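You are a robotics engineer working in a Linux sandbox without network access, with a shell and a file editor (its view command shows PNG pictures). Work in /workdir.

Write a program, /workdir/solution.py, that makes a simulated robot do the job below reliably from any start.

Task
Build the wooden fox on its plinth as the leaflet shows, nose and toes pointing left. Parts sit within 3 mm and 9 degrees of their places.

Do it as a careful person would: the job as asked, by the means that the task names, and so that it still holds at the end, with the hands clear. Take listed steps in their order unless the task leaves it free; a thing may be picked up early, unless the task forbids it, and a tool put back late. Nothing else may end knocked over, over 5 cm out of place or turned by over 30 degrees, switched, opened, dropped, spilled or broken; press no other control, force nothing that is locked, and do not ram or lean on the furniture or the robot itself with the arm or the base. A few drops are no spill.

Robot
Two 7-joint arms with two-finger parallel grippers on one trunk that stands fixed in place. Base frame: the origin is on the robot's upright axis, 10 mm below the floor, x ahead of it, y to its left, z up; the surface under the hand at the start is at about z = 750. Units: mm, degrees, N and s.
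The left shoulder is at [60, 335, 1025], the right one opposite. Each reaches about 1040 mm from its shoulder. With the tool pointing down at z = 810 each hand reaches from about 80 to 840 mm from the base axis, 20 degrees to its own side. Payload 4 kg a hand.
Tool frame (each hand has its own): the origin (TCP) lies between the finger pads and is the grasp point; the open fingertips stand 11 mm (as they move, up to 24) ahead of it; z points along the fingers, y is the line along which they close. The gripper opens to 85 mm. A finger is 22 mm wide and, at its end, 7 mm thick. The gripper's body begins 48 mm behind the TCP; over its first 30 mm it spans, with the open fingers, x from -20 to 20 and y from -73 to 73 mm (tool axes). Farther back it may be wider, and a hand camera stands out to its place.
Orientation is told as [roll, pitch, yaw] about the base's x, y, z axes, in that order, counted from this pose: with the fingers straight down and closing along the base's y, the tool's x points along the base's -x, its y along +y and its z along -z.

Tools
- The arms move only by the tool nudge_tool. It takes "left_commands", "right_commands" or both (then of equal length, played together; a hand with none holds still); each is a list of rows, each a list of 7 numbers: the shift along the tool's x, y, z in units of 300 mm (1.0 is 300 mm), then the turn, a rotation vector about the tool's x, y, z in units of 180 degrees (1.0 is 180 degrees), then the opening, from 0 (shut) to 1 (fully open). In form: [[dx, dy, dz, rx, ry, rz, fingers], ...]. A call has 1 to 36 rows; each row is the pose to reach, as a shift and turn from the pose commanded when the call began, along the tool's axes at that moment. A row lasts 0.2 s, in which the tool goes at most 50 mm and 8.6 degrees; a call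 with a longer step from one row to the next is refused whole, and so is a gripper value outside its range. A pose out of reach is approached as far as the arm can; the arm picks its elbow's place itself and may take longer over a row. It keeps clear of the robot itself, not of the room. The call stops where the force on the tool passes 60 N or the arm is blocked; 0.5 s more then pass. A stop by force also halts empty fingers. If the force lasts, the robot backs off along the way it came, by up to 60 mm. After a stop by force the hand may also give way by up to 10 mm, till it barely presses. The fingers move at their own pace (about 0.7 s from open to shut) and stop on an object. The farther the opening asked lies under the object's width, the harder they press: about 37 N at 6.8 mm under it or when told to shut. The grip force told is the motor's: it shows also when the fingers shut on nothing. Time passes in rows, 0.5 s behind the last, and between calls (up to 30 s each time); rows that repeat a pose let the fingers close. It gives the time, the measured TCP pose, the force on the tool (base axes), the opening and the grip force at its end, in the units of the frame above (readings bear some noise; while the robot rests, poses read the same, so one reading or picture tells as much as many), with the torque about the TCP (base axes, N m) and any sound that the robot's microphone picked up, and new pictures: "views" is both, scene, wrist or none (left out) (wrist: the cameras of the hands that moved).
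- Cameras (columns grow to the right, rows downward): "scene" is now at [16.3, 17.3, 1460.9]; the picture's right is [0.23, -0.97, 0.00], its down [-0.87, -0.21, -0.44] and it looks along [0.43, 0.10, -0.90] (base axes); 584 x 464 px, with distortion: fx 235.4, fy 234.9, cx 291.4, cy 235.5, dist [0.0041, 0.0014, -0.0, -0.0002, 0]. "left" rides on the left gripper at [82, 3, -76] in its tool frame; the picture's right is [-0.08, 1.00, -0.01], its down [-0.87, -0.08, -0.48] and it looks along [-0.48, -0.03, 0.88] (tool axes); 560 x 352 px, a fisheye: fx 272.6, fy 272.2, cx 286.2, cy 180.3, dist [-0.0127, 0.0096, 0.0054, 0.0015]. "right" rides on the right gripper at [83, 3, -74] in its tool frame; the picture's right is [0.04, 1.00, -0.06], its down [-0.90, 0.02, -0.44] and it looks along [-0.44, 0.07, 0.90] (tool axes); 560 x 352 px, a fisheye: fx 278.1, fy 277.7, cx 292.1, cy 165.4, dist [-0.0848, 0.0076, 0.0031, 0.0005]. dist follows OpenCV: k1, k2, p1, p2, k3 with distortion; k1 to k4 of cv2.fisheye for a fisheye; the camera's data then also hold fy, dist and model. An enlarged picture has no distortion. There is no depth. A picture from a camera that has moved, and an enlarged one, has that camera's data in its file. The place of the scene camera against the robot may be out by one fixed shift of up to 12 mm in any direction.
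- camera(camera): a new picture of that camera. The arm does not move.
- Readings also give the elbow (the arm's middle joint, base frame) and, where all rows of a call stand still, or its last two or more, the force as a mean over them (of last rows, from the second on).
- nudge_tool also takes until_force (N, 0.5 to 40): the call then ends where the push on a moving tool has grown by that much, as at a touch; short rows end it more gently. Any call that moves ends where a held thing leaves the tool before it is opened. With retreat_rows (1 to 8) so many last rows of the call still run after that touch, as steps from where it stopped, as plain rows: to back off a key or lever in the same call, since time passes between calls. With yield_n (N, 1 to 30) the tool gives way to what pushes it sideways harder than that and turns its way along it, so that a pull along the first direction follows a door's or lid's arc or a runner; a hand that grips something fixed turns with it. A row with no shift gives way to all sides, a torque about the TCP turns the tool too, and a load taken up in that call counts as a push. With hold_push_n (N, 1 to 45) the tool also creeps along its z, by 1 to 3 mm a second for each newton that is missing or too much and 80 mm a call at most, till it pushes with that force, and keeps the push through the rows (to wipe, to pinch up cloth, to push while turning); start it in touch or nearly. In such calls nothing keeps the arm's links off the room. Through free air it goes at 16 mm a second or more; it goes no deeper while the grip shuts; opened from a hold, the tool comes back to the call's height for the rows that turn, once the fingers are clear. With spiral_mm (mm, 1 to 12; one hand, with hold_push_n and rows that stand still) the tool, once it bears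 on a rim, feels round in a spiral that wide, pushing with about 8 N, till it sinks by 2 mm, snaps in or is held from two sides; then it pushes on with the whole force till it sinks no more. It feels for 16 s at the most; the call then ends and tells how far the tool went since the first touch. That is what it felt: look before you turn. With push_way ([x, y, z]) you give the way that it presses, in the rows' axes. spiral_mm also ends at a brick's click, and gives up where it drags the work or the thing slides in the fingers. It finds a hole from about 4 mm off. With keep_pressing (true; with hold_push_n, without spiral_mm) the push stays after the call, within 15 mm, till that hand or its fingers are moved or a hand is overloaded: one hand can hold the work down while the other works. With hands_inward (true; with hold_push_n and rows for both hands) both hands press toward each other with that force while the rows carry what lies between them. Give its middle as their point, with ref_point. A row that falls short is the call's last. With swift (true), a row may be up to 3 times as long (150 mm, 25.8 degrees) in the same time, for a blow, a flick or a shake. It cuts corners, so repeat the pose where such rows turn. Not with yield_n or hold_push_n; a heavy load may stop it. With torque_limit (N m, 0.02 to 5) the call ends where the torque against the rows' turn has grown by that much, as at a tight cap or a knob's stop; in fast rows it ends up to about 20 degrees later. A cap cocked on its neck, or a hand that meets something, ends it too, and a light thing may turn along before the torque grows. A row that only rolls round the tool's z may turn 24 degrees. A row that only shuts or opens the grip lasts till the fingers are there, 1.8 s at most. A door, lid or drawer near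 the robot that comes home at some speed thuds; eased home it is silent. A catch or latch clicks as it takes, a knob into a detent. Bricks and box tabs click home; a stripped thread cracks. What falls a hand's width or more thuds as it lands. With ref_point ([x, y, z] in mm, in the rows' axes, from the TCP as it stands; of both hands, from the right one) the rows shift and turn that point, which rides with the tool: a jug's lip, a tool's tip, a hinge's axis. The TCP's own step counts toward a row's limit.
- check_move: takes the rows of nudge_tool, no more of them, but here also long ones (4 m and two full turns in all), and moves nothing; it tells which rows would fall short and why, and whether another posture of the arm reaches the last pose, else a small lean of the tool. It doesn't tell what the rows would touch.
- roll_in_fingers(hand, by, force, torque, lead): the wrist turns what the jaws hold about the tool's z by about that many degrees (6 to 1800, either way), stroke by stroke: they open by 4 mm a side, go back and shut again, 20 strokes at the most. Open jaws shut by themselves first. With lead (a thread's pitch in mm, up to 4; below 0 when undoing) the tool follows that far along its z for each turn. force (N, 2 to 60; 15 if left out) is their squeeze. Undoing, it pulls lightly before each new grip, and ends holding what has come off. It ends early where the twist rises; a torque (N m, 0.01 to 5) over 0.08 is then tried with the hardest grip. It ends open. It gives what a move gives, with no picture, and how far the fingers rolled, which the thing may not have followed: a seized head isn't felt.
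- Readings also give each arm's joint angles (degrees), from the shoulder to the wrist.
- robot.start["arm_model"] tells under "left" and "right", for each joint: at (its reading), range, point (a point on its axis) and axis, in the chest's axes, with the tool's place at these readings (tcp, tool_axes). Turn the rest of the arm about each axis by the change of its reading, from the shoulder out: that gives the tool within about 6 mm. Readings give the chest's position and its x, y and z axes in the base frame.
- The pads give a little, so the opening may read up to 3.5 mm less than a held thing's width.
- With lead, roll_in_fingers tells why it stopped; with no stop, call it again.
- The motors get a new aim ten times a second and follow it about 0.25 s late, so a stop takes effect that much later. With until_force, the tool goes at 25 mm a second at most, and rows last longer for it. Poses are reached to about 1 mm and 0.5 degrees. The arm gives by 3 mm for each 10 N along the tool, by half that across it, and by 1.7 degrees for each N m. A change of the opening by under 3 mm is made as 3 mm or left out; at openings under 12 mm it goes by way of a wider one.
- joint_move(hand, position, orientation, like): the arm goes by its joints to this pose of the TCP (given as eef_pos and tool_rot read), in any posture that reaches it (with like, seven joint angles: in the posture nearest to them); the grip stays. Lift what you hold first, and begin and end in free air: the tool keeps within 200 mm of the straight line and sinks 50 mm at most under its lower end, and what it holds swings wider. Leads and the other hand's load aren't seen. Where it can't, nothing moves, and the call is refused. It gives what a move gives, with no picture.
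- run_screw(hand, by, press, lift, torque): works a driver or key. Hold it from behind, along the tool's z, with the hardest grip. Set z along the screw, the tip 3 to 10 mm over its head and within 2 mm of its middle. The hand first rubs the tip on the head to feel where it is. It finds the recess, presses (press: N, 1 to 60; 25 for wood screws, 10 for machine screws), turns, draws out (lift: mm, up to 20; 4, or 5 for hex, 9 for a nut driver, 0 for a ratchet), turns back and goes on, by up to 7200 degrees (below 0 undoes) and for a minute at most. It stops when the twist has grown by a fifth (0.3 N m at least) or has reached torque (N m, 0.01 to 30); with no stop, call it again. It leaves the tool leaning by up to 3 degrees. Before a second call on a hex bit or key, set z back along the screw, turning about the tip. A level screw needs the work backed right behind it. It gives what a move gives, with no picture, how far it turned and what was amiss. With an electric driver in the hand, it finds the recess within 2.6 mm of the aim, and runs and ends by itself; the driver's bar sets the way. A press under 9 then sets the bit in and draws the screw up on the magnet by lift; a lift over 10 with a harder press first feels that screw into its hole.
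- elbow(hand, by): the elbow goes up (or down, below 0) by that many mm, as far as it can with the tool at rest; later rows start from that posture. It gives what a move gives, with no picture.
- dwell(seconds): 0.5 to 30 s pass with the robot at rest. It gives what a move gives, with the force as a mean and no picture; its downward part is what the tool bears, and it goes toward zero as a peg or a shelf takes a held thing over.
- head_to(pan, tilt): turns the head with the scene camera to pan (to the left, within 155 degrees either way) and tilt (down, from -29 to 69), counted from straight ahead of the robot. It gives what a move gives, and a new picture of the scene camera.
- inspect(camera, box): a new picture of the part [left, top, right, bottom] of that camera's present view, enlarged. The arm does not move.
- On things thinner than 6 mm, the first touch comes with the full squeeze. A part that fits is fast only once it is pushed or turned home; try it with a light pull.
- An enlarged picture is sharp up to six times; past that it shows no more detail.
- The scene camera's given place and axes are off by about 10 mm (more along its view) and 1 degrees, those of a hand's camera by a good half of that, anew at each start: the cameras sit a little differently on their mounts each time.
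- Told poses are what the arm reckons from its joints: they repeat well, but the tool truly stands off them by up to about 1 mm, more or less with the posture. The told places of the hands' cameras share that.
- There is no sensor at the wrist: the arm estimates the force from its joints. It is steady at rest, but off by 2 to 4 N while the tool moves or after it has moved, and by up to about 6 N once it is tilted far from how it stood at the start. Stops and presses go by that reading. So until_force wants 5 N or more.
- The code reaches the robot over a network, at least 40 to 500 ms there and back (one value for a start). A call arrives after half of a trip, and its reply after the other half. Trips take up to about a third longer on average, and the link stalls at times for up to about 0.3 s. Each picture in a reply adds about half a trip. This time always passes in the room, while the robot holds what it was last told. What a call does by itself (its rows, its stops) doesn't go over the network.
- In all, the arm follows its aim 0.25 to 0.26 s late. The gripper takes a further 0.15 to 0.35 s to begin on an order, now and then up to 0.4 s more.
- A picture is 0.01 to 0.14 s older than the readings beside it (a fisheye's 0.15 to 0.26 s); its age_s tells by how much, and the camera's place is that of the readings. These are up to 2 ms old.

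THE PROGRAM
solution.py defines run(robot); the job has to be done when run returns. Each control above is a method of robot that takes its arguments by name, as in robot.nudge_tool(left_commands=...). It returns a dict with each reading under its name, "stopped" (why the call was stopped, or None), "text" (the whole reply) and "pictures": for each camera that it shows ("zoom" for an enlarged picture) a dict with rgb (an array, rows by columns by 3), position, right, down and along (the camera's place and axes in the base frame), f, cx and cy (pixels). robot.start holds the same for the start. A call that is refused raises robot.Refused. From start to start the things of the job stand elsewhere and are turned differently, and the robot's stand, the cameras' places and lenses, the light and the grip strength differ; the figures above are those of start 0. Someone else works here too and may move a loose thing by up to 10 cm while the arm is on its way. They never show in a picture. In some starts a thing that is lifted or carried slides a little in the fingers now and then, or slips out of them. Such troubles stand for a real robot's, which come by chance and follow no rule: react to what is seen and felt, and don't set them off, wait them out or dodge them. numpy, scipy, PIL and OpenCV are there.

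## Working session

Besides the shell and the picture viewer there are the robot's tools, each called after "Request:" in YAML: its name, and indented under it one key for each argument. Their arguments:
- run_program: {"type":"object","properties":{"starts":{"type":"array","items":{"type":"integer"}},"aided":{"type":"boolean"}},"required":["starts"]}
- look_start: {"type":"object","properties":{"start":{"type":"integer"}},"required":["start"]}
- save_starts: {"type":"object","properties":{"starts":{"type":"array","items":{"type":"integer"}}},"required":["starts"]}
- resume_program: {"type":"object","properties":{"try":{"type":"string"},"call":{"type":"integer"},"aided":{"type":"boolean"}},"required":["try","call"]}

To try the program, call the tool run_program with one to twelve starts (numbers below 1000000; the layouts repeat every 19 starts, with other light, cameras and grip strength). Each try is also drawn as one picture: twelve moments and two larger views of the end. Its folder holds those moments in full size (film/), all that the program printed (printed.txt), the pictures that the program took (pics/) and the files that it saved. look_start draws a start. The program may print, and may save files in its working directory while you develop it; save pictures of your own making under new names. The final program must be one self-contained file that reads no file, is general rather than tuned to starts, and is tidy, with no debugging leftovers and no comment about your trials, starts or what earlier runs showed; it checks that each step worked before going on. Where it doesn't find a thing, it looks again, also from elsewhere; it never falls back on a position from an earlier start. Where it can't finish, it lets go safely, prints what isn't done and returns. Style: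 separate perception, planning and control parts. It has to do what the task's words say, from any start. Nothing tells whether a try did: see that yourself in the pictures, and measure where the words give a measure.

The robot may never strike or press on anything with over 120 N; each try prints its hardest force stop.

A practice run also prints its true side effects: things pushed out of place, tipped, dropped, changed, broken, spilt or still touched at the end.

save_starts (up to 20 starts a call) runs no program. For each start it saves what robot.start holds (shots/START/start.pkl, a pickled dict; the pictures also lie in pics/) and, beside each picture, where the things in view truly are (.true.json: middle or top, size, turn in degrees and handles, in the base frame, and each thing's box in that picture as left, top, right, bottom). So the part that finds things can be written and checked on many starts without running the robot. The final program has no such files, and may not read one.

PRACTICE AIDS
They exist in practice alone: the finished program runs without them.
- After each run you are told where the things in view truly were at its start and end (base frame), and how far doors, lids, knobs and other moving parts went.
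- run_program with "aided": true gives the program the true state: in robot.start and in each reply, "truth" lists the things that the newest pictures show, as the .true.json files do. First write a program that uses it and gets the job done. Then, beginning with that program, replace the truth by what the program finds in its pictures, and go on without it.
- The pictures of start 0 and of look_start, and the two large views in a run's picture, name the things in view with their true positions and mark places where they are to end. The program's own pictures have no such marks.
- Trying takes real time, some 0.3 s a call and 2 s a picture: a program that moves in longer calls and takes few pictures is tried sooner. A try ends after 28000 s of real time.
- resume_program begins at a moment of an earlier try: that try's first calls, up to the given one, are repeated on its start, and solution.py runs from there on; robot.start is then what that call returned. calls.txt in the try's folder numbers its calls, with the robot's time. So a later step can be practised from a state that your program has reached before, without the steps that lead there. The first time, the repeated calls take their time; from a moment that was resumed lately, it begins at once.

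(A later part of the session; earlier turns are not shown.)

```bash
cd /workdir && cat src/31_planner.py
```

```text
@dataclass(frozen=True)
class Step:
    """A part's place in the plinth's frame at nominal size, and the steps that it stands on."""
    name: str
    position: tuple
    supports: tuple = ()


def leaflet():
    """The steps in the leaflet's order. Of the two body blocks, which share a picture, the haunch
    comes first: alone on its legs the chest is close to tipping backward."""
    def on(supports, name, x, y=0):
        below = supports[0].position[2] + np.max(KIT[supports[0].name].corners, axis=0)[2]
        return Step(name, (x, y, below), tuple(supports))

    paws = [Step("paw", (x, y, np.max(PLINTH.corners, axis=0)[2])) for x in (0, 80) for y in (18, -18)]
    legs = [on([paw], "thigh" if paw.position[0] else "foreleg", *paw.position[:2]) for paw in paws]
    chest, haunch = on(legs[:2], "chest", 0), on(legs[2:], "haunch", 80)
    back = on([chest, haunch], "back", 42)
    neck = on([chest], "neck", -10)
    head = on([neck], "head", -14)
    ears = [on([head], "ear", -15, y) for y in (13, -13)]
    tail = on([haunch], "tail", 90)
    return [*paws, *legs, haunch, chest, back, neck, head, *ears, tail, on([tail], "tip", 100)]


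def distinct(things):
    """The things without those that lie where an earlier one does."""
    kept = []
    for thing in things:
        if all(min(thing.solids[0].distance(other.centre), other.solids[0].distance(thing.centre)) > 3 for other in kept):
            kept.append(thing)
    return kept


class World:
    """What is known of the work: the bench, the parts that are built in and the loose ones."""

    def __init__(self, bench):
        self.bench = bench
        self.scale = bench.plinth.shape.scale
        self.shapes = {name: Shape(name, design, self.scale) for name, design in KIT.items()}
        self.built, self.loose = {}, []

    @property
    def fixed(self):
        return [self.bench.plinth, *self.built.values()]

    def others(self, *things):
        return [other for other in self.fixed + self.loose if other not in things]

    def drawn(self, step):
        """The step's part where the leaflet has it."""
        return Thing(self.shapes[step.name], self.bench.plinth.pose @ shift(np.array(step.position) * self.scale))

    def follow(self, plinth):
        """Takes the plinth to have slid to where it was seen, with all that is built on it."""
        before = self.bench.plinth
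        yaw = untwist(inv(before.pose) @ plinth.pose)[5]
        slide = pose(turn(Z, yaw), [*plinth.centre[:2], before.centre[2]]) @ shift(-before.centre)
        self.bench.plinth = before.moved(slide)
        self.built = {step: thing.moved(slide) for step, thing in self.built.items()}

    def note(self, found):
        """Takes newly seen loose parts in, in place of those that were thought to lie there."""
        self.loose = distinct(found + self.loose)

    def forget(self, thing):
        self.loose = [other for other in self.loose if other is not thing]

    def tops(self):
        return [step for step in self.built if not any(step in other.supports for other in self.built)]

    def supports(self, step):
        return [self.built[below] for below in step.supports] or [self.bench.plinth]

    def seat(self, step, supports):
        """Where the step's part comes to sit on its supports as they were seen."""
        def tenon(thing):
            return min((solid.corners.mean(axis=0) for solid in thing.solids[1:]), key=lambda at: norm(at - drawn[:3, 3]))

        drawn = self.drawn(step).pose
        ideal = [self.drawn(below) for below in step.supports] or [self.bench.plinth]
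        return shift(np.mean([tenon(seen) - tenon(planned) for seen, planned in zip(supports, ideal)], axis=0)) @ drawn

    def in_place(self, thing, step):
        seat = self.seat(step, self.supports(step))
        misses = [gap(thing.pose @ pose(turn(Z, yaw)), seat) for yaw in {0, 180 * thing.shape.reversible}]
        return thing.shape.name == step.name and any(distance < 2.5 and angle < 4.5 for distance, angle in misses)

    def build_in(self, thing, step):
        self.forget(thing)
        self.built[step] = thing

    def doubt(self, step):
        """Counts the step's part as loose, so that it gets looked at and set in again."""
        self.note([self.built.pop(step)])

    def candidates(self, step):
        """The loose parts that can serve for the step; one that lies on the plinth has to go first."""
        things = [thing for thing in self.loose if thing.shape.name == step.name]
        return [thing for thing in things if self.bench.ground(thing.centre) > self.bench.height + 1] or things


@dataclass
class Grasp:
    """The tool's pose in the part's frame, the part's width there, and how good a hold it is."""
    tool: np.ndarray
    width: float
    merit: float
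    flush: bool = False


@dataclass
class Plan:
    """Which arm takes which part how, and the free place for it unless it goes into the fox."""
    side: str
    thing: Thing
    grasp: Grasp
    opening: float
    place: np.ndarray = None


# Where the fingertips hold each upright part (x, z), and how far along x they may give way.
# The back and the tip narrow upward, so they are held flush with their bottom faces.
HOLDS = {"paw": (-1, 11, 5), "foreleg": (0, 15, 5), "thigh": (-1, 15, 7), "chest": (4, 3, 12),
         "haunch": (-4, 3, 12), "back": (0, 0, 10), "neck": (-3, 3, 4), "head": (0, 5, 4),
         "ear": (0, 1.5, 0), "tail": (6, 12, 4), "tip": (1, 0, 3)}


def building_grasps(shape):
    """Grasps from above with which the part can be set into the fox, the best first."""
    x, z, leeway = np.array(HOLDS[shape.name]) * shape.scale
    lengthwise = shape.name == "ear"
    width = np.ptp(shape.corners[:, 0 if lengthwise else 1])
    grasps = []
    for yaw, aside, lean in product((0, 180), {0, -leeway, leeway}, (0, -10, 10, -20, 20)):
        rotation = turn(Z, yaw + 90 * lengthwise) @ turn(Y, lean) @ FINGERS_DOWN
        tips = pose(rotation, [x + aside, 0, z + 7 * np.sin(np.radians(abs(lean)))])
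        grasps.append(Grasp(tips @ shift(-fingertip(width) * Z), width, -abs(lean) / 4 - 2 * bool(aside), z == 0))
    return sorted(grasps, key=lambda grasp: -grasp.merit)


def pinch(thing, tips):
    """The grasp that closing the fingers at this pose of their tips gives, or None if it won't hold."""
    points = apply(inv(tips) @ thing.pose, thing.shape.skin)
    beyond = np.max([abs(points[:, 0]) - 10, points[:, 2] + 1.5, -points[:, 2] - 36], axis=0)
    between, around = points[beyond < 0], points[beyond < 3]
    if len(between) < 30:
        return None
    low, high = between[:, 1].min(), between[:, 1].max()
    one, other = between[between[:, 1] < low + 0.4][:, ::2], between[between[:, 1] > high - 0.4][:, ::2]
    skew = cdist(one, other).min() / (high - low)
    wedge = (np.ptp(around[:, 1]) - (high - low)) / 3
    if skew > 0.15 or wedge > 0.25 or not 12 < high - low < 78:
        return None
    spread = min(np.ptp(one, axis=0).max(), np.ptp(other, axis=0).max(), 12)
    overhang = norm(apply(inv(tips), thing.centre)[::2] - (one.mean(axis=0) + other.mean(axis=0)) / 2)
    tool = inv(thing.pose) @ tips @ shift([0, (low + high) / 2, -fingertip(high - low)])
    return Grasp(tool, high - low, spread / 3 - 25 * skew - 15 * wedge - overhang / 6)


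def moving_grasps(thing):
    """Grasps that hold the part however it lies, the best first."""
    axis = thing.pose[:3, 0 if abs(thing.pose[2, 2]) > 0.8 else 2]
    heading = np.degrees(np.arctan2(axis[1], axis[0]))
    bottom = thing.corners[:, 2].min() + 1.5
    grasps = []
    for quarter, askew, lean, aside, height in product(
            range(4), (0, -12, 12, 45), (0, -15, -30, 30, 60), (0, -5, 5, -10, 10),
            {bottom, max(bottom, thing.centre[2] - 6)}):
        yaw = turn(Z, heading + 90 * quarter + askew)
        tips = np.r_[thing.centre[:2], height + 10 * np.sin(np.radians(abs(lean)))] + yaw[:, 0] * aside
        grasp = pinch(thing, pose(yaw @ turn(Y, lean) @ FINGERS_DOWN, tips))
        if grasp:
            grasp.merit -= abs(aside) / 10 + abs(lean) / 60 + bool(askew)
            grasps.append(grasp)
    return sorted(grasps, key=lambda grasp: -grasp.merit)


# By how much a held part may shift and turn unseen, in the tool's axes.
PLAY_IN_HAND = (0.4, 0.3, 0.5), (0.3, 0.8, 0.3)


def squeezed(thing, grasp):
    """The part, given in the tool's frame, as the closing fingers centre and square it."""
    planned = inv(grasp.tool)
    off = untwist(thing.pose @ grasp.tool) * [1, 0, 1, 0, 1, 0]
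    return Thing(thing.shape, twist(off) @ planned).unsure(*PLAY_IN_HAND)


class Planner:
    STEEPEST_LEAN = 66
    MARGIN = 12

    def __init__(self, world, arms):
        self.world, self.bench, self.arms = world, world.bench, arms

    def clearance(self, tool, opening, things):
        """The least distance, up to 10, between the things and the hand on its way in to this pose."""
        solids, corners = hand_solids(round(opening)), hand_corners(tool, opening)
        above = corners[:, 2] - self.bench.ground(corners, 1)
        pads = 2 * len(solids[0].corners)
        if above[:pads].min() < -2.5 or above[pads:].min() < 2 or gap(self.bench.drawn_in(tool, opening), tool)[0] > 1:
            return -10
        near = [thing for thing in things if norm(thing.centre - tool[:3, 3]) < 250 + thing.shape.radius]
        if not near:
            return 10
        points = np.vstack([apply(inv(tool) @ thing.pose, thing.shape.skin[::2]) for thing in near])
        points = np.vstack([points, points + 25 * Z, points + 50 * Z])
        least = 10
        for solid in solids:
            close = ((points > solid.corners.min(axis=0) - 10) & (points < solid.corners.max(axis=0) + 10)).all(axis=1)
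            least = solid.distance(points[close]).min(initial=least)
        return least

    def room(self, thing, grasp, others):
        """The free space round the open fingers at a grasp, and the opening that gives most."""
        best = (-np.inf, 0)
        for spare in (7, 4.5, 2.5):
            opening = min(grasp.width + 2 * spare, 85)
            if best[0] < spare:
                best = max(best, (min(self.clearance(thing.pose @ grasp.tool, opening, others), spare), opening))
        return best

    def ways_in(self, step):
        """The arms and grasps with which the step's part can be set into its place."""
        drawn = self.world.drawn(step)
        return [(side, grasp) for grasp in building_grasps(drawn.shape) for side, arm in self.arms.items()
                if arm.reaches(drawn.pose @ grasp.tool) and arm.reaches(shift(14 * Z) @ drawn.pose @ grasp.tool)
                and self.clearance(shift(Z) @ drawn.pose @ grasp.tool, grasp.width + 5, self.world.fixed) > 0]

    def building(self, thing, step, others):
        """The best plan for taking the part straight to its place in the fox, or None."""
        if thing.tilt > 35:
            return None
        options = []
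        for side, grasp in self.ways_in(step):
            arm = self.arms[side]
            if arm.reaches(thing.pose @ grasp.tool):
                room, opening = self.room(thing, grasp, others)
                strain = ramp(arm.stretch(self.world.drawn(step).pose @ grasp.tool), arm.span - 100, arm.span) ** 2
                merit = grasp.merit + min(room, 5) - 1.5 * strain - arm.stretch(thing.pose @ grasp.tool) / 500
                if room > 1.5:
                    options.append((merit, Plan(side, thing, grasp, opening)))
        return max(options, key=lambda option: option[0])[1] if options else None

    def moving(self, thing, rests, takers, others, least_room=1.5):
        """A plan for laying the part, in one of the rests, at a free place within the takers' reach."""
        grasps = (building_grasps(thing.shape) if thing.tilt < 35 else []) + moving_grasps(thing)
        spots, tried = self._free_spots(thing, takers), 0
        for rest, grasp in product(rests, grasps):
            laid = self._laid(thing.shape, rest, grasp)
            sides = [side for side, arm in self.arms.items() if laid is not None and arm.reaches(thing.pose @ grasp.tool)]
            room, opening = self.room(thing, grasp, others) if sides else (-np.inf, 0)
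            if room < least_room or self.clearance(thing.pose @ grasp.tool, opening, [thing]) < 1:
                continue
            for side in sorted(sides, key=lambda side: side not in takers):
                place = self._free_place(self.arms[side], thing, laid, grasp, spots)
                if place is not None:
                    return Plan(side, thing, grasp, opening, place)
            tried += 1
            if tried > 12:
                break
        return None

    def _laid(self, shape, rest, grasp):
        """The part's pose over the origin in which this grasp can let it settle into the rest, or None."""
        pointing = rest @ grasp.tool[:3, 2]
        excess = max(angle_between(pointing, -Z) - self.STEEPEST_LEAN, 0)
        axis = np.cross(pointing, -Z)
        corners = (shape.corners - shape.centre) @ rest.T
        sole = corners[corners[:, 2] < corners[:, 2].min() + 0.3]
        tipped = sole @ turn(axis, 1.7 * excess).T @ unit(np.cross(axis, Z))
        if excess > 28 or (excess and not tipped.min() < 0 < tipped.max()):
            return None
        rotation = turn(axis, excess) @ rest
        laid = pose(rotation, -((shape.corners - shape.centre) @ rotation[2]).min() * Z) @ shift(-shape.centre)
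        return laid if hand_corners(laid @ grasp.tool, grasp.width)[:, 2].min() > (-0.5 if grasp.flush else 0.8) else None

    def _free_spots(self, thing, takers, most=10):
        """Roomy places on the board, well apart, the best first."""
        half = self.bench.half - 45
        xs, ys = np.mgrid[-half[0]:half[0]:12, -half[1]:half[1]:12].reshape(2, -1)
        spots = apply(self.bench.frame, np.c_[xs, ys, 0 * xs])
        taken = np.vstack([apply(other.pose, other.shape.edge_points[::5]) for other in self.world.others(thing)])
        room = cdist(spots[:, :2], taken[:, :2]).min(axis=1) - thing.shape.radius
        handy = np.zeros(len(spots), bool)
        for side in takers:
            shoulder = self.arms[side].shoulder
            distance = norm((spots - shoulder)[:, :2], axis=1)
            handy |= (distance > 310) & (distance < 690) & (spots[:, 1] * np.sign(shoulder[1]) > -150)
        merit = np.minimum(room, 60) - norm(spots - thing.centre, axis=1) / 30 - abs(spots[:, 1]) / 20
        chosen = []
        for k in np.argsort(-merit):
            if handy[k] and room[k] > 8 and len(chosen) < most and all(norm(spots[k] - spot) > 50 for spot in chosen):
                chosen.append(spots[k])
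        return chosen

    def _free_place(self, arm, thing, laid, grasp, spots):
        def effort(place):
            twisted, bend, roll = arm.wrist_angles(place @ grasp.tool)
            return twisted / 2 + abs(bend - 70) + abs(roll - first_roll) / 6 + max(abs(roll) - 120, 0)

        first_roll = arm.wrist_angles(thing.pose @ grasp.tool)[2]
        for spot in spots:
            places = [pose(turn(Z, yaw), spot) @ laid for yaw in range(0, 360, 20)]
            for place in sorted((place for place in places if arm.reaches(place @ grasp.tool)), key=effort):
                if self.clearance(place @ grasp.tool, min(grasp.width + 14, 85), self.world.others(thing)) > 6:
                    return place
        return None

    def next_move(self, things, step):
        """What to do first to get one of these parts built in, the first one if possible."""
        plans = (plan for thing in things for plan in [self.building(thing, step, self.world.others(thing))] if plan)
        return next(plans, None) or next(filter(None, (self.preparing(thing, step) for thing in things)), None)

    def preparing(self, thing, step):
        """A plan that stands the part up, brings it within reach or into the open, or clears a neighbour away."""
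        takers = {side for side, _ in self.ways_in(step)}
        better = sorted((rest for rest in thing.shape.rests if angle_between(rest[:, 2], Z) < max(thing.tilt - 45, 1)),
                        key=lambda rest: -rest[2, 2])

        def own_move(least_room):
            others = self.world.others(thing)
            return (self.moving(thing, better, takers, others, least_room)
                    or self.moving(thing, [thing.rest], takers, others, least_room))

        plan = own_move(1.5)
        neighbours = sorted((other for other in self.world.loose if 0 < norm(other.centre - thing.centre) < 110),
                            key=lambda other: norm(other.centre - thing.centre) - other.shape.radius)
        for other in neighbours:
            plan = plan or self.moving(other, [other.rest], self.arms, self.world.others(other))
        return plan or own_move(-2)

    def headroom(self, tool, opening, load=None):
        """How far the hand and its load, a thing in the tool's frame, are above all that is near them."""
        things = self.world.others()
        circles = np.array([[*thing.centre[:2], thing.shape.radius + 22, thing.corners[:, 2].max()] for thing in things])
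        least = np.inf
        for solid in hand_solids(round(opening)) + ([load] if load else []):
            corners = apply(tool, solid.corners)
            middle = corners[:, :2].mean(axis=0)
            near = norm(circles[:, :2] - middle, axis=1) < circles[:, 2] + norm(corners[:, :2] - middle, axis=1).max()
            least = min(least, corners[:, 2].min() - circles[near, 3].max(initial=self.bench.height + 50 * self.world.scale))
        return least

    def raised(self, side, tool, opening, load=None):
        """The pose lifted till the hand and its load are above all that is near them."""
        return self.arms[side].eased(shift(max(self.MARGIN - self.headroom(tool, opening, load), 0) * Z) @ tool)

    def route(self, side, start, roll, goal, opening, load=None):
        """Poses that lead up, across no higher than the things on the bench need, and down to the goal."""
        arm = self.arms[side]
        path = line = [start] + [self.bench.drawn_in(tool, opening) for tool in arm.sweep(start, goal, roll)]
        for _ in range(2):
            needed = maximum_filter1d([tool[2, 3] + self.MARGIN - self.headroom(tool, opening, load) for tool in path], 3)
            needed = np.minimum(np.maximum.accumulate(needed), np.maximum.accumulate(needed[::-1])[::-1])
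            path = [arm.eased(shift(max(height - tool[2, 3], 0) * Z) @ tool) for tool, height in zip(line, needed)]
        return [path[0], *path, path[-1], arm.eased(goal)]
```

```bash
cd /workdir && cat src/00_head.py src/10_poses.py src/11_solids.py src/20_views.py
```

```text
"""Builds the wooden fox on its plinth.

The file has five parts: geometry (the kit and the hand as solids), perception (pictures
to poses), planning (grasps, free places and paths), control (calls to the robot) and the
job, which takes the leaflet's steps in order and checks each one.

Lengths are in mm, angles in degrees and poses are 4 x 4 matrices in the base frame.
"""
from contextlib import suppress
from dataclasses import dataclass
from functools import cached_property, lru_cache
from itertools import cycle, product, takewhile, zip_longest

import cv2
import numpy as np
from numpy.linalg import inv, norm
from scipy.ndimage import maximum_filter1d
from scipy.optimize import least_squares
from scipy.spatial import ConvexHull
from scipy.spatial.distance import cdist
from scipy.spatial.transform import Rotation


class Trouble(Exception):
    """Something did not go as planned."""


# ======================================================================================
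# Geometry
# ======================================================================================

X, Y, Z = np.eye(3)
FINGERS_DOWN = np.diag([-1.0, 1.0, -1.0])


def pose(rotation=np.eye(3), position=(0, 0, 0)):
    matrix = np.eye(4)
    matrix[:3, :3] = rotation
    matrix[:3, 3] = position
    return matrix


def shift(offset):
    return pose(position=offset)


def unit(vectors):
    return vectors / np.maximum(norm(vectors, axis=-1, keepdims=True), 1e-12)


def turn(axis, degrees):
    return Rotation.from_rotvec(unit(axis) * degrees, degrees=True).as_matrix()


def angle_between(a, b):
    return np.degrees(np.arctan2(norm(np.cross(a, b)), a @ b))


def turn_between(a, b):
    """The smallest rotation that takes direction a to direction b."""
    axis = np.cross(a, b)
    return turn(axis if norm(axis) > 1e-9 else Y, angle_between(a, b))


def apply(matrix, points):
    return np.asarray(points) @ matrix[:3, :3].T + matrix[:3, 3]


def twist(six):
    """The pose given by a shift and a rotation vector."""
    return pose(Rotation.from_rotvec(six[3:], degrees=True).as_matrix(), six[:3])


def untwist(matrix):
    return np.r_[matrix[:3, 3], Rotation.from_matrix(matrix[:3, :3]).as_rotvec(degrees=True)]


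def gap(a, b):
    """Distance and angle between two poses."""
    six = untwist(inv(a) @ b)
    return norm(six[:3]), norm(six[3:])


def blend(a, b, share):
    return a @ twist(untwist(inv(a) @ b) * share)


def disc(centre, radius):
    angles = np.radians(np.arange(0, 360, 30))
    return centre + radius * np.c_[np.cos(angles), np.sin(angles), 0 * angles]


def pointing_down(tool):
    return turn_between(tool[:3, 2], -Z) @ tool[:3, :3]


def levelled(matrix):
    return pose(turn_between(matrix[:3, 2], Z) @ matrix[:3, :3], matrix[:3, 3])


ORANGE, WHITE, BLACK, WOOD, GREY, BLUE = range(6)


@dataclass
class Solid:
    """A convex body: its corners and its faces' planes, whose normals point outward."""
    corners: np.ndarray
    planes: np.ndarray

    @classmethod
    def around(cls, corners):
        corners = np.array(corners, float)
        return cls(corners, np.unique(ConvexHull(corners).equations.round(5), axis=0))

    def at(self, place):
        return Solid(apply(place, self.corners), self.planes @ inv(place))

    def grown(self, margin):
        return Solid(self.corners, self.planes - [0, 0, 0, margin])

    def distance(self, points):
        """How far the points lie outside at least; below 0 inside."""
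        return (points @ self.planes[:, :3].T + self.planes[:, 3]).max(axis=-1)

    def hides(self, points, eye):
        near = points @ self.planes[:, :3].T + self.planes[:, 3] + 0.1
        change = self.planes[:, :3] @ eye + self.planes[:, 3] + 0.1 - near
        crossing = -near / np.where(change == 0, 1e-12, change)
        enters = np.where(change < 0, crossing, 0).max(axis=1, initial=0)
        return enters < np.where(change >= 0, crossing, 1).min(axis=1, initial=1)


def block(xs, ys, zs):
    return [(x, y, z) for x in xs for y in ys for z in zs]


def ring(z, front, rear, half_width, cut, side_cut=None):
    """One side of a rectangular cross-section with cut corners."""
    narrow = half_width - (side_cut or cut)
    return [(front, narrow, z), (front + cut, half_width, z), (rear - cut, half_width, z), (rear, narrow, z)]


@dataclass
class Design:
    """A piece of the kit at its nominal size. The origin lies in the bottom face, amid the
    sockets; x points to the fox's tail and z up. Corners and tenons are mirrored in y."""
    corners: list
    tenons: tuple = ()
    paint: object = lambda normal: ORANGE
    reversible: bool = False


TENON = block((-5.04, 5.04), (-3.54, 3.54), (0, 6)) + block((-3.62, 3.62), (-2.12, 2.12), (8,))

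KIT = {
    "paw": Design(
        ring(0, -18, 7.9, 8, 3.1) + ring(24, -7.9, 7.9, 8, 2.1) + [(-18, 4.2, 7), (-14.9, 8, 6.7)],
        [(0, 0)], lambda normal: BLACK),
    "foreleg": Design(
        ring(0, -8.4, 8.4, 8, 2.2) + ring(28, -11, 11, 8.5, 2) + block((-11, 11), (4.5,), (16.5,)),
        [(0, 0)], reversible=True),
    "thigh": Design(
        ring(0, -9, 9, 8, 2.1) + ring(28, -17, 12.9, 8.5, 3) + [(-17.9, 4.5, 15.9)], [(0, 0)]),
    "chest": Design(
        ring(0, -17, 40.4, 26, 3) + ring(24, -24.9, 41.4, 24, 8.1) + block((-15, 27), (27,), (13,))
        + [(-29, 8, 13)], [(-10, 0), (24, 0)],
        lambda normal: WHITE if normal[0] < -0.5 or (normal[2] < 0 and normal[0] < 0.1) else ORANGE),
    "haunch": Design(
        ring(0, -36, 15, 26, 3.2) + ring(24, -37.5, 24, 24, 8) + block((-27.5, 16), (27,), (12.9,))
        + [(25.9, 10, 12.8)], [(-20, 0), (10, 0)]),
    "back": Design(
        ring(0, -33.9, 33.9, 22.9, 4) + ring(9.9, -33.9, 33.9, 21.9, 11.9, 8)
        + [(0, 9, 18), (-24, 0, 19), (24, 0, 19)], reversible=True),
    "neck": Design(
        ring(0, -15, 16, 17, 5) + ring(24, -20, 12, 16, 5) + block((-9, 3), (18,), (12,))
        + [(-21, 4, 12)], [(-4, 0)], lambda normal: ORANGE if normal[0] > 0.2 else WHITE),
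    "head": Design(
        ring(0, -17, 14, 16, 6) + ring(28, -13, 11.1, 22, 3) + block((-8, 9), (26,), (9, 18.9))
        + [(18, 0, 14.8), (-46.3, 1, 6.1), (-46.3, 1, 10.5), (-43.4, 3.2, 4.7), (-43.4, 3.2, 10.5)],
        [(-1, 13)],
        lambda normal: WHITE if normal[2] < (-0.03 if normal[0] > 0 else -0.3) else ORANGE),
    "ear": Design(
        ring(0, -8, 8, 8.5, 1.7) + ring(10.9, -8, 8, 8.5, 1.7, 4) + [(0, 0, 31.8)],
        paint=lambda normal: BLACK if normal[2] > 0.25 else ORANGE, reversible=True),
    "tail": Design(
        ring(0, -12.9, 14.1, 12, 4) + ring(40, -5, 25, 16, 6) + block((1, 12), (17,), (21.8,))
        + [(23, 5, 21.8)], [(10, 0)]),
    "tip": Design(
        ring(0, -14.9, 14.9, 15.9, 6) + [(-11, 5.2, 11.7), (-1.8, 15, 11.7), (7, 15, 11.7),
                                         (16, 5.2, 11.7), (12.1, 0, 39.3)], paint=lambda normal: WHITE),
}

PLINTH = Design(block((-47.45, 131.35), (39.7,), (0, 20)), [(0, 18), (80, 18)], lambda normal: GREY)


class Shape:
    """A design at the size of this kit, with points along its edges and over its faces."""

    def __init__(self, name, design, scale=1.0):
        self.name, self.scale, self.reversible = name, scale, design.reversible
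        side = np.array(design.corners, float)
        body = np.unique(np.vstack([side, side * [1, -1, 1]]), axis=0) * scale
        self.height = body[:, 2].max()
        feet = sorted({(x * scale, s * y * scale, self.height) for x, y in design.tenons for s in (1, -1)})
        self.solids = [Solid.around(body)] + [Solid.around(np.array(TENON) * scale + f) for f in feet]
        self.corners = np.vstack([solid.corners for solid in self.solids])
        paints = [design.paint] + [lambda normal: WOOD] * len(feet)
        hulls = [ConvexHull(solid.corners) for solid in self.solids]
        self.centre = self._centre_of_mass(hulls[0])
        self.radius = norm(self.corners - self.centre, axis=1).max()
        self._sample_edges(hulls, paints)
        self._sample_faces(hulls, paints)
        self.skin = np.vstack([self.corners, self.edge_points, self.face_points])
        self.rests = self._resting_turns()

    @staticmethod
    def _centre_of_mass(hull):
        inside = hull.points.mean(axis=0)
        triangles = hull.points[hull.simplices] - inside
        return inside + np.average(triangles.sum(axis=1) / 4, axis=0, weights=abs(np.linalg.det(triangles)))

    def _sample_edges(self, hulls, paints):
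        self.spacing = np.clip(self.radius / 20, 1.0, 2.5)
        points, normals, colours = [], [], []
        for hull, paint in zip(hulls, paints):
            for face, corner in np.argwhere(hull.neighbors > np.arange(len(hull.neighbors))[:, None]):
                pair = hull.equations[[face, hull.neighbors[face, corner]], :3]
                a, b = hull.points[np.delete(hull.simplices[face], corner)]
                count = int(norm(b - a) / self.spacing) if angle_between(*pair) > 2 else 0
                points += [a + (b - a) * (k + 0.5) / count for k in range(count)]
                normals += [pair] * count
                colours += [[paint(pair[0]), paint(pair[1])]] * count
        self.edge_points, self.edge_normals, self.edge_paints = map(np.array, (points, normals, colours))

    def _sample_faces(self, hulls, paints, count=720):
        triangles = np.vstack([hull.points[hull.simplices] for hull in hulls])
        normals = np.vstack([hull.equations[:, :3] for hull in hulls])
        colours = np.array([paint(n) for hull, paint in zip(hulls, paints) for n in hull.equations[:, :3]])
        areas = norm(np.cross(triangles[:, 1] - triangles[:, 0], triangles[:, 2] - triangles[:, 0]), axis=1) / 2
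        chance = np.random.default_rng(0)
        faces = chance.choice(len(areas), 8 * count, p=areas / areas.sum())
        points = np.einsum("ij,ijk->ik", chance.dirichlet((1, 1, 1), len(faces)), triangles[faces])
        # Farthest-point order: every leading part of the list covers the surface evenly.
        chosen, nearest = [], np.full(len(points), np.inf)
        for _ in range(count):
            chosen.append(nearest.argmax())
            nearest = np.minimum(nearest, ((points - points[chosen[-1]]) ** 2).sum(axis=1))
        self.face_points = points[chosen]
        self.face_normals, self.face_paints = normals[faces[chosen]], colours[faces[chosen]]
        self.area = areas.sum()

    def _resting_turns(self):
        """One rotation for each face on which the piece can rest, the upright one first."""
        hull = Solid.around(self.corners)
        downs = [-Z]
        for normal, depth in zip(hull.planes[:, :3], hull.planes @ np.r_[self.centre, 1]):
            stable = hull.distance(self.centre - depth * normal) < 1e-3
            if stable and min(angle_between(normal, down) for down in downs) > 8:
                downs.append(normal)
        return [turn_between(down, -Z) for down in downs]


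def fingertip(width):
    """How far the fingertips stand ahead of the TCP at this opening."""
    return np.interp(width, (0, 15, 25, 40, 55, 70, 85), (23.5, 23.8, 23.6, 22, 19.4, 15.7, 10.4))


@lru_cache(maxsize=None)
def hand_solids(width):
    """The hand in the tool frame: pads, finger backs, links, palm, camera and wrist."""
    tip, half = fingertip(width), width / 2
    pad = (block((-11, 11), (half, half + 7), (tip - 40, tip - 4))
           + block((-9.7, 9.7), (half, half + 7), (tip - 1.3,)) + block((-7, 7), (half, half + 7), (tip,)))
    back = (block((-8, 8), (half + 5, half + 13), (tip - 40, tip - 10))
            + block((-8, 8), (half + 5, half + 11), (tip - 5,)))
    link = (block((-13, 13), (half, half + 15), (tip - 38,))
            + block((-20, 20), (half / 2, half + 32), (tip - 54,)) + block((-20, 20), (0, 73), (-50, -80)))
    fingers = [np.array(piece) * [1, side, 1] for piece in (pad, back, link) for side in (1, -1)]
    palm = block((-40, 40), (-50, 50), (-150, -78)) + block((-57,), (-27, 27), (-122, -68))
    camera = block((40, 108), (-25, 25), (-115, -58))
    wrist = block((-50, 50), (-50, 50), (-360, -140)) + block((80,), (-48, 48), (-190, -135))
    return [Solid.around(corners) for corners in fingers + [palm, camera, wrist]]


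def hand_corners(tool, opening):
    return apply(tool, np.vstack([solid.corners for solid in hand_solids(round(opening))]))


# ======================================================================================
# Perception
# ======================================================================================

def ramp(values, low, high):
    return np.clip((values - low) / (high - low), 0, 1)


def warmth(rgb):
    return np.log((rgb[..., 0] + 6.0) / (rgb[..., 2] + 6.0))


def told_frame(picture):
    axes = np.array([picture["right"], picture["down"], picture["along"]]).T
    return pose(Rotation.from_matrix(axes).as_matrix(), picture["position"])


class Camera:
    """What is known of one camera: its lens, the error of its told pose and its colour cast."""

    def __init__(self, name, picture):
        self.name, self.lens = name, picture
        self.correction = np.eye(4)
        self.board_warmth, self.table_warmth, self.board_value = -0.3, 0.3, 0

    def box_around(self, points):
        """The box of the whole picture that holds these points of the camera's frame, or None."""
        lens = self.lens
        matrix = np.array([[lens["f"], 0, lens["cx"]], [0, lens.get("fy", lens["f"]), lens["cy"]], [0, 0, 1]])
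        model = cv2.fisheye if lens.get("model") == "fisheye" else cv2
        points = np.maximum(points, [-np.inf, -np.inf, 1])[:, None]
        distortion = np.array(lens.get("dist", np.zeros(4)), float)
        pixels = model.projectPoints(points, np.zeros(3), np.zeros(3), matrix, distortion)[0][:, 0]
        low = np.maximum(pixels.min(axis=0), 0).astype(int)
        high = np.minimum(pixels.max(axis=0), lens["rgb"].shape[1::-1]).astype(int)
        return low.tolist() + high.tolist() if (high - low).min() > 24 else None


class View:
    """A picture without distortion, and the solids of the robot that may stand in it."""

    def __init__(self, picture, camera, covers=()):
        self.camera, self.covers = camera, list(covers)
        self.told = told_frame(picture)
        self.focal = picture["f"]
        self.middle = np.array([picture["cx"], picture["cy"]]) - 0.5
        self.rgb = cv2.GaussianBlur(picture["rgb"].astype(np.float32), (0, 0), 0.6)
        self.size = np.array(self.rgb.shape[1::-1])

    @property
    def frame(self):
        return self.told @ self.camera.correction

    @property
    def eye(self):
        return self.frame[:3, 3]

    def project(self, points):
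        local = apply(inv(self.frame), points)
        return local[..., :2] / np.maximum(local[..., 2:], 1) * self.focal + self.middle

    def on_plane(self, pixels, height):
        """Where the lines of sight through these pixels meet a level plane."""
        rays = (np.asarray(pixels) - self.middle) / self.focal @ self.frame[:3, :2].T + self.frame[:3, 2]
        return self.eye + rays * (height - self.eye[2]) / np.minimum(rays[..., 2:], -1e-3)

    def pixel_size(self, point):
        return max(apply(inv(self.frame), point)[2], 1) / self.focal

    def inside(self, pixels, border=2):
        return ((pixels > border) & (pixels < self.size - 1 - border)).all(axis=-1)

    def silhouette(self, solids):
        mask = np.zeros(self.rgb.shape[:2], np.uint8)
        for solid in solids:
            pixels = self.project(solid.corners).clip(-2e4, 2e4).round().astype(np.int32)
            cv2.fillConvexPoly(mask, cv2.convexHull(pixels), 1)
        return mask

    @cached_property
    def paints(self):
        """For each pixel, how well it agrees with each paint, from 0 to 1."""
        smooth = cv2.GaussianBlur(self.rgb, (0, 0), 0.8)
        board, table = self.camera.board_warmth, self.camera.table_warmth
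        tone = (warmth(smooth) - board) / (table - board)
        heat = warmth(smooth) - table
        value = smooth.max(axis=2)
        light = np.log((value + 6) / (max(np.percentile(value[::4, ::4], 75), 0.9 * self.camera.board_value) + 6))
        black = ramp(light, -0.6, -1.0) * ramp(heat, 0.55, 0.2)
        orange = ramp(heat, 0.35, 0.65) * ramp(light, -2.3, -1.8)
        white = ramp(tone, 0.2, 0.35) * ramp(tone, 0.94, 0.82) * ramp(light, -0.9, -0.55)
        white = np.maximum(white, ramp(smooth.min(axis=2), 225, 245))
        wood = ramp(tone, 0.75, 1.0) * ramp(heat, 1.0, 0.6) * (1 - black)
        grey = ramp(tone, 0.9, 0.7) * np.maximum(ramp(tone, 0.1, 0.25), ramp(light, -0.3, -0.6))
        return np.dstack([orange, white, black, wood, grey, ramp(tone, 0.5, 0.2)]).astype(np.float32)


def sample(image, pixels):
    return cv2.remap(image, pixels.astype(np.float32), None, cv2.INTER_LINEAR, borderMode=cv2.BORDER_REPLICATE)
```

```bash
cd /workdir && cat src/21_fitting.py src/22_bench.py
```

```text
@dataclass(eq=False)
class Thing:
    """A shape at a pose. The covariance is that of a twist in its own frame. The rest tells, from
    0 to 1, how well the last picture bore out its edges and its paint, and how much of it showed."""
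    shape: Shape
    pose: np.ndarray
    covariance: np.ndarray = None
    edges: float = 0.0
    paint: float = 0.0
    seen: float = 0.0

    @property
    def match(self):
        return self.edges * ramp(self.paint, 0.1, 0.75)

    @property
    def centre(self):
        return apply(self.pose, self.shape.centre)

    @property
    def corners(self):
        return apply(self.pose, self.shape.corners)

    @property
    def solids(self):
        return [solid.at(self.pose) for solid in self.shape.solids]

    @property
    def tilt(self):
        return angle_between(self.pose[:3, 2], Z)

    @property
    def rest(self):
        """That one of the shape's resting turns to which it is nearest."""
        return max(self.shape.rests, key=lambda rest: rest[2] @ self.pose[2, :3])

    def moved(self, motion):
        return Thing(self.shape, motion @ self.pose, self.covariance)

    def surroundings(self, margin):
        return (self.corners[:, None] + margin * np.vstack([np.eye(3), -np.eye(3)])).reshape(-1, 3)

    def spread(self, shifts, turns, axes=np.eye(3)):
        """The covariance for errors along and about the given axes, through the centre."""
        local = self.pose[:3, :3].T @ axes
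        lever = np.radians(np.cross(self.shape.centre, local.T).T)
        change = np.block([[local, lever], [np.zeros((3, 3)), local]])
        change = change * np.r_[np.broadcast_to(shifts, 3), np.broadcast_to(turns, 3)]
        return change @ change.T

    def unsure(self, shifts, turns, axes=np.eye(3)):
        return Thing(self.shape, self.pose, self.spread(shifts, turns, axes))


def solids_of(things):
    return [solid for thing in things for solid in thing.solids]


def in_the_way(solids, thing, eye):
    """Those solids that may stand between the eye and the thing."""
    line, found = thing.centre - eye, []
    for solid in solids:
        middle = solid.corners.mean(axis=0)
        share = np.clip((middle - eye) @ line / (line @ line), 0, 1)
        if norm(middle - eye - share * line) < norm(solid.corners - middle, axis=1).max() + thing.shape.radius:
            found.append(solid)
    return found


def unhidden(points, solids, eye):
    clear = np.ones(len(points), bool)
    for solid in solids:
        clear &= ~solid.hides(points, eye)
    return clear


class Outline:
    """The points of a thing's edges that a view shows, with the paints on their two sides."""

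    def __init__(self, view, thing, covers):
        shape, eye = thing.shape, view.eye
        sight = unit(apply(inv(thing.pose), eye) - shape.edge_points)
        facing = np.einsum("ijk,ik->ij", shape.edge_normals, sight)
        rim = (facing.min(axis=1) <= 0) & (facing.max(axis=1) > 0)
        strong = rim | (shape.edge_paints[:, 0] != shape.edge_paints[:, 1])
        along = np.cross(shape.edge_normals[:, 0], shape.edge_normals[:, 1])
        shading = np.where(shape.edge_paints[:, 0] == BLACK, 0.3, 0.7) * ramp(norm(along, axis=1), 0.25, 0.8)
        weight = np.where(strong, 1, shading)
        points = apply(thing.pose, shape.edge_points)
        kept = np.flatnonzero((rim | (facing.min(axis=1) > 0.15)) & (weight > 0))
        kept = kept[unhidden(points[kept], thing.solids, eye)]
        whole = weight[kept].sum()
        kept = kept[view.inside(view.project(points[kept]))]
        kept = kept[unhidden(points[kept], covers, eye)]

        front = facing[kept].argmax(axis=1)
        self.weight, self.rim, self.strong = weight[kept], rim[kept], strong[kept]
        self.seen = self.weight.sum() / max(whole, 1)
        self.inner, self.outer = shape.edge_paints[kept, front], shape.edge_paints[kept, 1 - front]
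        self.pixels = view.project(points[kept])
        to_camera = inv(view.frame) @ thing.pose
        local = apply(to_camera, shape.edge_points[kept])
        across = np.cross(local, along[kept] @ to_camera[:3, :3].T) * (1 - 2 * front)[:, None]
        across /= norm(across[:, :2], axis=1, keepdims=True)
        self.normals = across[:, :2]
        gain = across @ to_camera[:3, :3] * view.focal / local[:, 2:]
        self.jacobian = np.hstack([gain, np.radians(np.cross(shape.edge_points[kept], gain))])

    def candidates(self, view, reach, most=5):
        """The likeliest colour steps across each edge point: offsets in pixels, contrasts, scores."""
        steps = np.arange(-reach - 2, reach + 3, dtype=np.float32)
        normals = self.normals.astype(np.float32)[:, None]
        grid = self.pixels.astype(np.float32)[:, None] + normals * steps[:, None]
        aside = normals[..., ::-1] * np.float32([1.5, -1.5])
        profile = sum(sample(view.rgb, grid + side * aside) for side in (-1, 0, 1)) / 3
        difference = profile[:, 2:] - profile[:, :-2]
        change = np.sqrt(np.einsum("ijk,ijk->ij", difference, difference))
        before, peak, after = change[:, :-2], change[:, 1:-1], change[:, 2:]
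        offsets = steps[2:-2] + (0.5 * (before - after) / np.minimum(before - 2 * peak + after, -1e-6)).clip(-1, 1)
        is_peak = (peak >= before) & (peak > after) & (peak > 0.3 * cv2.dilate(peak, np.ones((1, 7))))
        brightness = np.maximum(profile[:, 2:-2, 0], profile[:, 2:-2, 2]) + 30
        contrast = is_peak * np.maximum(peak - 3 * np.percentile(change[::4], 25), 0) / brightness
        tints, rows = sample(view.paints, grid), np.arange(len(grid))
        inner = tints[rows, :-4, self.inner]
        outer = np.where(self.rim[:, None], 1 - tints[rows, 4:, self.inner], tints[rows, 4:, self.outer])
        scores = (contrast / (contrast + 0.08) * (0.1 + 0.9 * inner) * (0.35 + 0.65 * outer)) ** 2
        best = np.argpartition(-scores, most, axis=1)[:, :most]
        return [table[rows[:, None], best] for table in (offsets, contrast, scores)]


def paint_agreement(view, thing, covers):
    """The share of the thing's visible surface that shows the paint that it should have."""
    shape = thing.shape
    points = apply(thing.pose, shape.face_points)
    facing = np.einsum("ij,ij->i", shape.face_normals @ thing.pose[:3, :3].T, unit(view.eye - points))
    pixels = view.project(points)
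    kept = np.flatnonzero((facing > 0) & view.inside(pixels))
    kept = kept[unhidden(points[kept], thing.solids + covers, view.eye)]
    columns, rows = pixels[kept].round().astype(int).T
    return view.paints[rows, columns, shape.face_paints[kept]] @ facing[kept] / max(facing[kept].sum(), 1)


GOOD_MATCH, LEAST_MATCH = 0.72, 0.55
TRIAL_STEPS = 1.2 * np.random.default_rng(0).standard_normal((400, 6))


def fit(view, guess, others=()):
    """Moves the guess, within its covariance, till its edges lie on those of the picture."""
    covers = in_the_way(view.covers + solids_of(others), guess, view.eye)
    thing, outline = Thing(guess.shape, guess.pose), Outline(view, guess, covers)
    unseen = Thing(guess.shape, guess.pose, guess.covariance)
    if len(outline.weight) < 12:
        return unseen
    noise = np.hypot(0.1 / view.pixel_size(guess.centre), 0.3)
    doubt = np.sqrt(np.einsum("ij,jk,ik->i", outline.jacobian, guess.covariance, outline.jacobian).mean())
    prior, widest = inv(guess.covariance), np.clip(0.5 * doubt, 3 * noise, 25)
    for width in np.geomspace(widest, 2.5 * noise, 4):
        offsets, contrast, scores = outline.candidates(view, int(max(6, 5 * width)))
        weight = outline.weight * np.where(outline.strong, 1, 2.5 * noise / width) * guess.shape.spacing / 5
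        moved, step = untwist(inv(guess.pose) @ thing.pose), np.zeros(6)
        if width == widest:
            trials = TRIAL_STEPS @ np.linalg.cholesky(guess.covariance).T
            misses = (offsets[::3] - (trials @ outline.jacobian[::3].T)[..., None].astype(np.float32)) / width
            step = trials[((np.sqrt(scores[::3]) / (1 + 2 * misses ** 2)).max(axis=2) @ weight[::3]).argmax()]
        for narrowed in width * np.array([1, 0.9, 0.8, 0.7]):
            nearness = np.exp(-((offsets - (outline.jacobian @ step)[:, None]) / narrowed) ** 2 / 2)
            total = (scores * nearness).sum(axis=1) + 1e-12
            trust = weight * total / (total + 0.04) / max(noise, 0.3 * narrowed) ** 2
            information = prior + outline.jacobian.T @ (outline.jacobian * trust[:, None])
            pull = outline.jacobian.T @ (trust * (scores * nearness * offsets).sum(axis=1) / total)
            step = np.linalg.solve(information, pull - prior @ moved)
        thing.edges = np.average((ramp(contrast, 0, 0.04) * nearness).max(axis=1), weights=outline.weight)
        thing.pose = thing.pose @ twist(step)
        outline = Outline(view, thing, covers)
        if len(outline.weight) < 12:
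            return unseen
    thing.covariance, thing.seen = inv(information), outline.seen
    thing.paint = paint_agreement(view, thing, covers)
    return thing


def search(view, guess, others=(), tries=8, enough=0.8):
    """The best of several fits, begun at poses scattered round the guess and round the best so far."""
    def refit(place, covariance):
        rough = fit(view, Thing(guess.shape, place, covariance), others)
        return max(rough, fit(view, Thing(guess.shape, rough.pose, covariance / 9), others), key=lambda thing: thing.match)

    best = refit(guess.pose, guess.covariance)
    for count, step in enumerate(TRIAL_STEPS[:tries] @ np.linalg.cholesky(guess.covariance).T):
        if best.match > enough:
            break
        start, share = (guess, 0.7) if count % 2 else (best, 0.3)
        trial = refit(start.pose @ twist(share * step), share ** 2 * guess.covariance)
        best = max(best, trial, key=lambda thing: thing.match)
    return best


def locate(view, expected, others=(), shifts=2.5, turns=5, axes=np.eye(3)):
    """Finds a thing near its expected pose and weighs the two; None if it is not there.

    A sighting that the expected pose cannot account for stands alone: the thing has moved.
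    """
    near = fit(view, Thing(expected.shape, expected.pose, 6 * expected.covariance), others)
    far = near if near.edges > 0.8 else search(view, expected.unsure(shifts, turns, axes), others, tries=6)
    thing = far if far.edges > near.edges + 0.05 else near
    if thing.edges < (0.45 if thing is near else LEAST_MATCH) or thing.paint < 0.15 or thing.seen < 0.1:
        return None
    sight = turn_between(Z, thing.centre - view.eye)
    thing.covariance = thing.covariance + thing.spread((0.15, 0.15, 0.7), 0.6, sight)
    miss = untwist(inv(expected.pose) @ thing.pose)
    sureness = inv(expected.covariance + thing.covariance)
    if miss @ sureness @ miss < 25:
        gain = expected.covariance @ sureness
        thing.pose, thing.covariance = expected.pose @ twist(gain @ miss), gain @ thing.covariance
    return thing

class Bench:
    """The blue board, the plinth on it and the free table round it. Its frame lies in the
    middle of the board's top, with x pointing away from the robot."""

    ROUGH_HEIGHT = 750
    THICKNESS = 9
    CELL = 3

    def __init__(self, view, plinth=None):
        self.height = plinth.pose[2, 3] if plinth else self.ROUGH_HEIGHT
        self.frame = shift([550, 0, self.height])
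        cells, rgb = self._from_above(view)
        tone, value = warmth(rgb), rgb.max(axis=2)
        central = (abs(cells[..., :2]) < (170, 300)).all(axis=2)
        lit = value > 0.4 * np.median(value[central])
        board = np.percentile(tone[central & lit], 25)
        blue = ((tone < board + 0.17) & lit).astype(np.uint8)
        _, labels = cv2.connectedComponents(cv2.morphologyEx(blue, cv2.MORPH_OPEN, np.ones((5, 5))))
        largest = np.bincount(labels[central], minlength=2)[1:].argmax() + 1
        if (labels == largest).sum() * self.CELL ** 2 < 1e5:
            raise Trouble("the board is not in view")
        middle, size, angle = cv2.minAreaRect(cells[labels == largest][:, :2].astype(np.float32))
        self.frame = self.frame @ pose(turn(Z, (angle + 45) % 90 - 45), [*middle, 0])
        self.half = np.sort(size) / 2

        cells, rgb = self._from_above(view)
        tone = warmth(rgb)
        beyond = (abs(cells[..., :2]) - self.half).max(axis=2)
        border = (beyond > 8) & (beyond < 35)
        board, table = np.median(tone[beyond < 0]), np.median(tone[border])
        view.camera.board_warmth, view.camera.table_warmth = board, table
        self.low = -self.half - (self._table_beyond(view, -X, 25), self._table_beyond(view, -Y, 170))
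        self.high = self.half + (self._table_beyond(view, X, 60), self._table_beyond(view, Y, 170))
        self.plinth = plinth or self._darkest_patch(view, Shape("plinth", PLINTH))

    def _from_above(self, view):
        xs, ys = np.mgrid[-450:451:self.CELL, -750:751:self.CELL]
        cells = np.dstack([xs, ys, np.zeros(xs.shape)])
        return cells, sample(view.rgb, view.project(apply(self.frame, cells)))

    def _table_beyond(self, view, outward, least):
        """How far the bare table runs on from one side of the board, up to its edge or the leaflet."""
        half, along = np.r_[self.half, 0], np.cross(Z, outward)
        distances = np.arange(least - 14, 280, self.CELL)
        cells = (outward * (half + distances[:, None, None]) + along * half * np.linspace(-1, 1, 100)[:, None]
                 - self.THICKNESS * Z)
        colours = np.log(sample(view.rgb, view.project(apply(self.frame, cells))) + 6)
        ended = np.maximum.accumulate(abs(colours[3:] - colours[:-3]).max(axis=2) > 0.16).mean(axis=1) > 0.3
        return max(least, distances[2:][np.r_[ended, True].argmax()])

    def beyond_board(self, points):
        """How far the points lie beyond the board's edge, seen from above; below 0 on it."""
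        return (abs(apply(inv(self.frame), points)[..., :2]) - self.half).max(axis=-1)

    def beyond_table(self, points):
        local = apply(inv(self.frame), points)[..., :2]
        return np.maximum(local - self.high, self.low - local).max(axis=-1)

    def ground(self, points, margin=0):
        """The height of the table, board or plinth under the points, the last two wider by the margin."""
        slab = self.plinth.shape
        local = apply(inv(self.plinth.pose), points) * [1, 1, 0] + Z
        return (self.height - self.THICKNESS * (self.beyond_board(points) > margin)
                + slab.height * (slab.solids[0].distance(local) < margin))

    def drawn_in(self, tool, opening=85, margin=5):
        """The pose shifted till the hand is over the table or in front of it, clear of walls and leaflet."""
        corners = hand_corners(inv(self.frame) @ tool, opening)[:, :2]
        inward = (np.maximum(self.low + margin - corners.min(axis=0), 0) * (0, 1)
                  - np.maximum(corners.max(axis=0) - self.high + margin, 0))
        return shift(self.frame[:3, :2] @ inward) @ tool

    def grid(self, rows, columns):
        """The middles of so many like cells of the table, in the bench's frame."""
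        shares = [((row + 0.5) / rows, (column + 0.5) / columns) for column in range(columns) for row in range(rows)]
        return np.c_[self.low + (self.high - self.low) * shares, np.zeros(len(shares))]

    def plinth_guesses(self, view):
        return [self.plinth, self._darkest_patch(view, self.plinth.shape)]

    def _darkest_patch(self, view, shape):
        """A rough pose of the plinth: the plinth-sized patch of the board that is darkest."""
        cells, rgb = self._from_above(view)
        value = rgb.max(axis=2)
        on_board = (abs(cells[..., :2]) < self.half).all(axis=2) & view.inside(view.project(apply(self.frame, cells)))
        light = value / np.percentile(value[on_board], 60)
        dark = ramp(light, 0.9, 0.7) * ramp(light, 0.25, 0.35) * on_board * (warmth(rgb) < view.camera.table_warmth)
        share = cv2.blur(dark, (200 // self.CELL, 100 // self.CELL))
        middle = apply(self.frame, cells[share >= 0.95 * share.max()].mean(axis=0))
        middle = view.on_plane(view.project(middle), self.height + 8)
        return Thing(shape, pose(self.frame[:3, :3] @ turn(Z, -90), middle) @ shift(-shape.centre))

    def adopt_colours(self, view, scene):
        """Sets the colour cast of the view's camera by the board in it."""
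        pixels = np.mgrid[4:view.size[0]:8, 4:view.size[1]:8].reshape(2, -1).T
        pixels = pixels[self.beyond_board(view.on_plane(pixels, self.height)) < -20]
        colours = view.rgb[pixels[:, 1], pixels[:, 0]]
        view.camera.board_value = np.median(colours.max(axis=1))
        view.camera.board_warmth = np.percentile(warmth(colours), 30)
        view.camera.table_warmth = view.camera.board_warmth + scene.table_warmth - scene.board_warmth


def sight_plinth(view, guesses, riders=()):
    """The plinth near one of the rough guesses, or None. The riders are the things on it, in its frame."""
    fits = [search(view, guess.unsure((10, 10, 14), (1.5, 1.5, 3)), [rider.moved(guess.pose) for rider in riders],
                   tries=12, enough=0.9) for guess in guesses]
    return max((plinth for plinth in fits if plinth.match > LEAST_MATCH and plinth.seen > 0.4),
               key=lambda plinth: plinth.match, default=None)


def calibrate(sightings, touches):
    """Returns the plinth at its true pose and size, and sets the cameras' corrections.

    A sighting is a view and the pose, in its camera's frame, of a plinth of nominal size.
    The touches tell, by camera, at what height that camera's hand felt the plinth's top.
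    """
    cameras = list({view.camera: None for view, _ in sightings})
    rough = levelled(sightings[-1][0].told @ sightings[-1][1])
    top = np.array([np.mean(PLINTH.corners, axis=0)[0], 0, np.max(PLINTH.corners, axis=0)[2]])

    def unpack(values):
        errors = dict(zip(cameras, values[5:].reshape(-1, 9)))
        return rough @ twist(np.r_[values[:3], 0, 0, values[3]]), 1 + values[4] / 100, errors

    def residuals(values):
        place, scale, errors = unpack(values)
        terms = [[(place[2, 3] - Bench.ROUGH_HEIGHT) / 10, values[4] / 8]]
        # Each camera sits askew on its mount (six values) and its carrier reckons a little off (three).
        terms += [error / [8, 8, 12, 1, 1, 1, 0.7, 0.7, 0.5] for error in errors.values()]
        for view, seen in sightings:
            error = errors[view.camera]
            expected = inv(shift(error[6:]) @ view.told @ twist(error[:6])) @ place
            far = norm(seen[:3, 3]) / 1000
            terms += [(apply(seen, top) * scale - apply(expected, top * scale)) / (0.3 + np.array([1, 1, 6]) * far ** 2),
                      untwist(inv(expected) @ seen)[3:] / [far, far, 0.2]]
        terms += [[(height + errors[camera][8] - place[2, 3] - top[2] * scale) / 0.2]
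                  for camera, height in touches.items()]
        return np.concatenate(terms)

    values = least_squares(residuals, np.zeros(5 + 9 * len(cameras)), method="lm", ftol=1e-4).x
    result = least_squares(residuals, values, loss="soft_l1", f_scale=2, ftol=1e-4)
    if abs(result.fun).mean() > 3:
        raise Trouble("the views of the plinth do not agree")
    place, scale, errors = unpack(result.x)
    for camera, error in errors.items():
        camera.correction = twist(error[:6])
    return Thing(Shape("plinth", PLINTH, scale), place)
```

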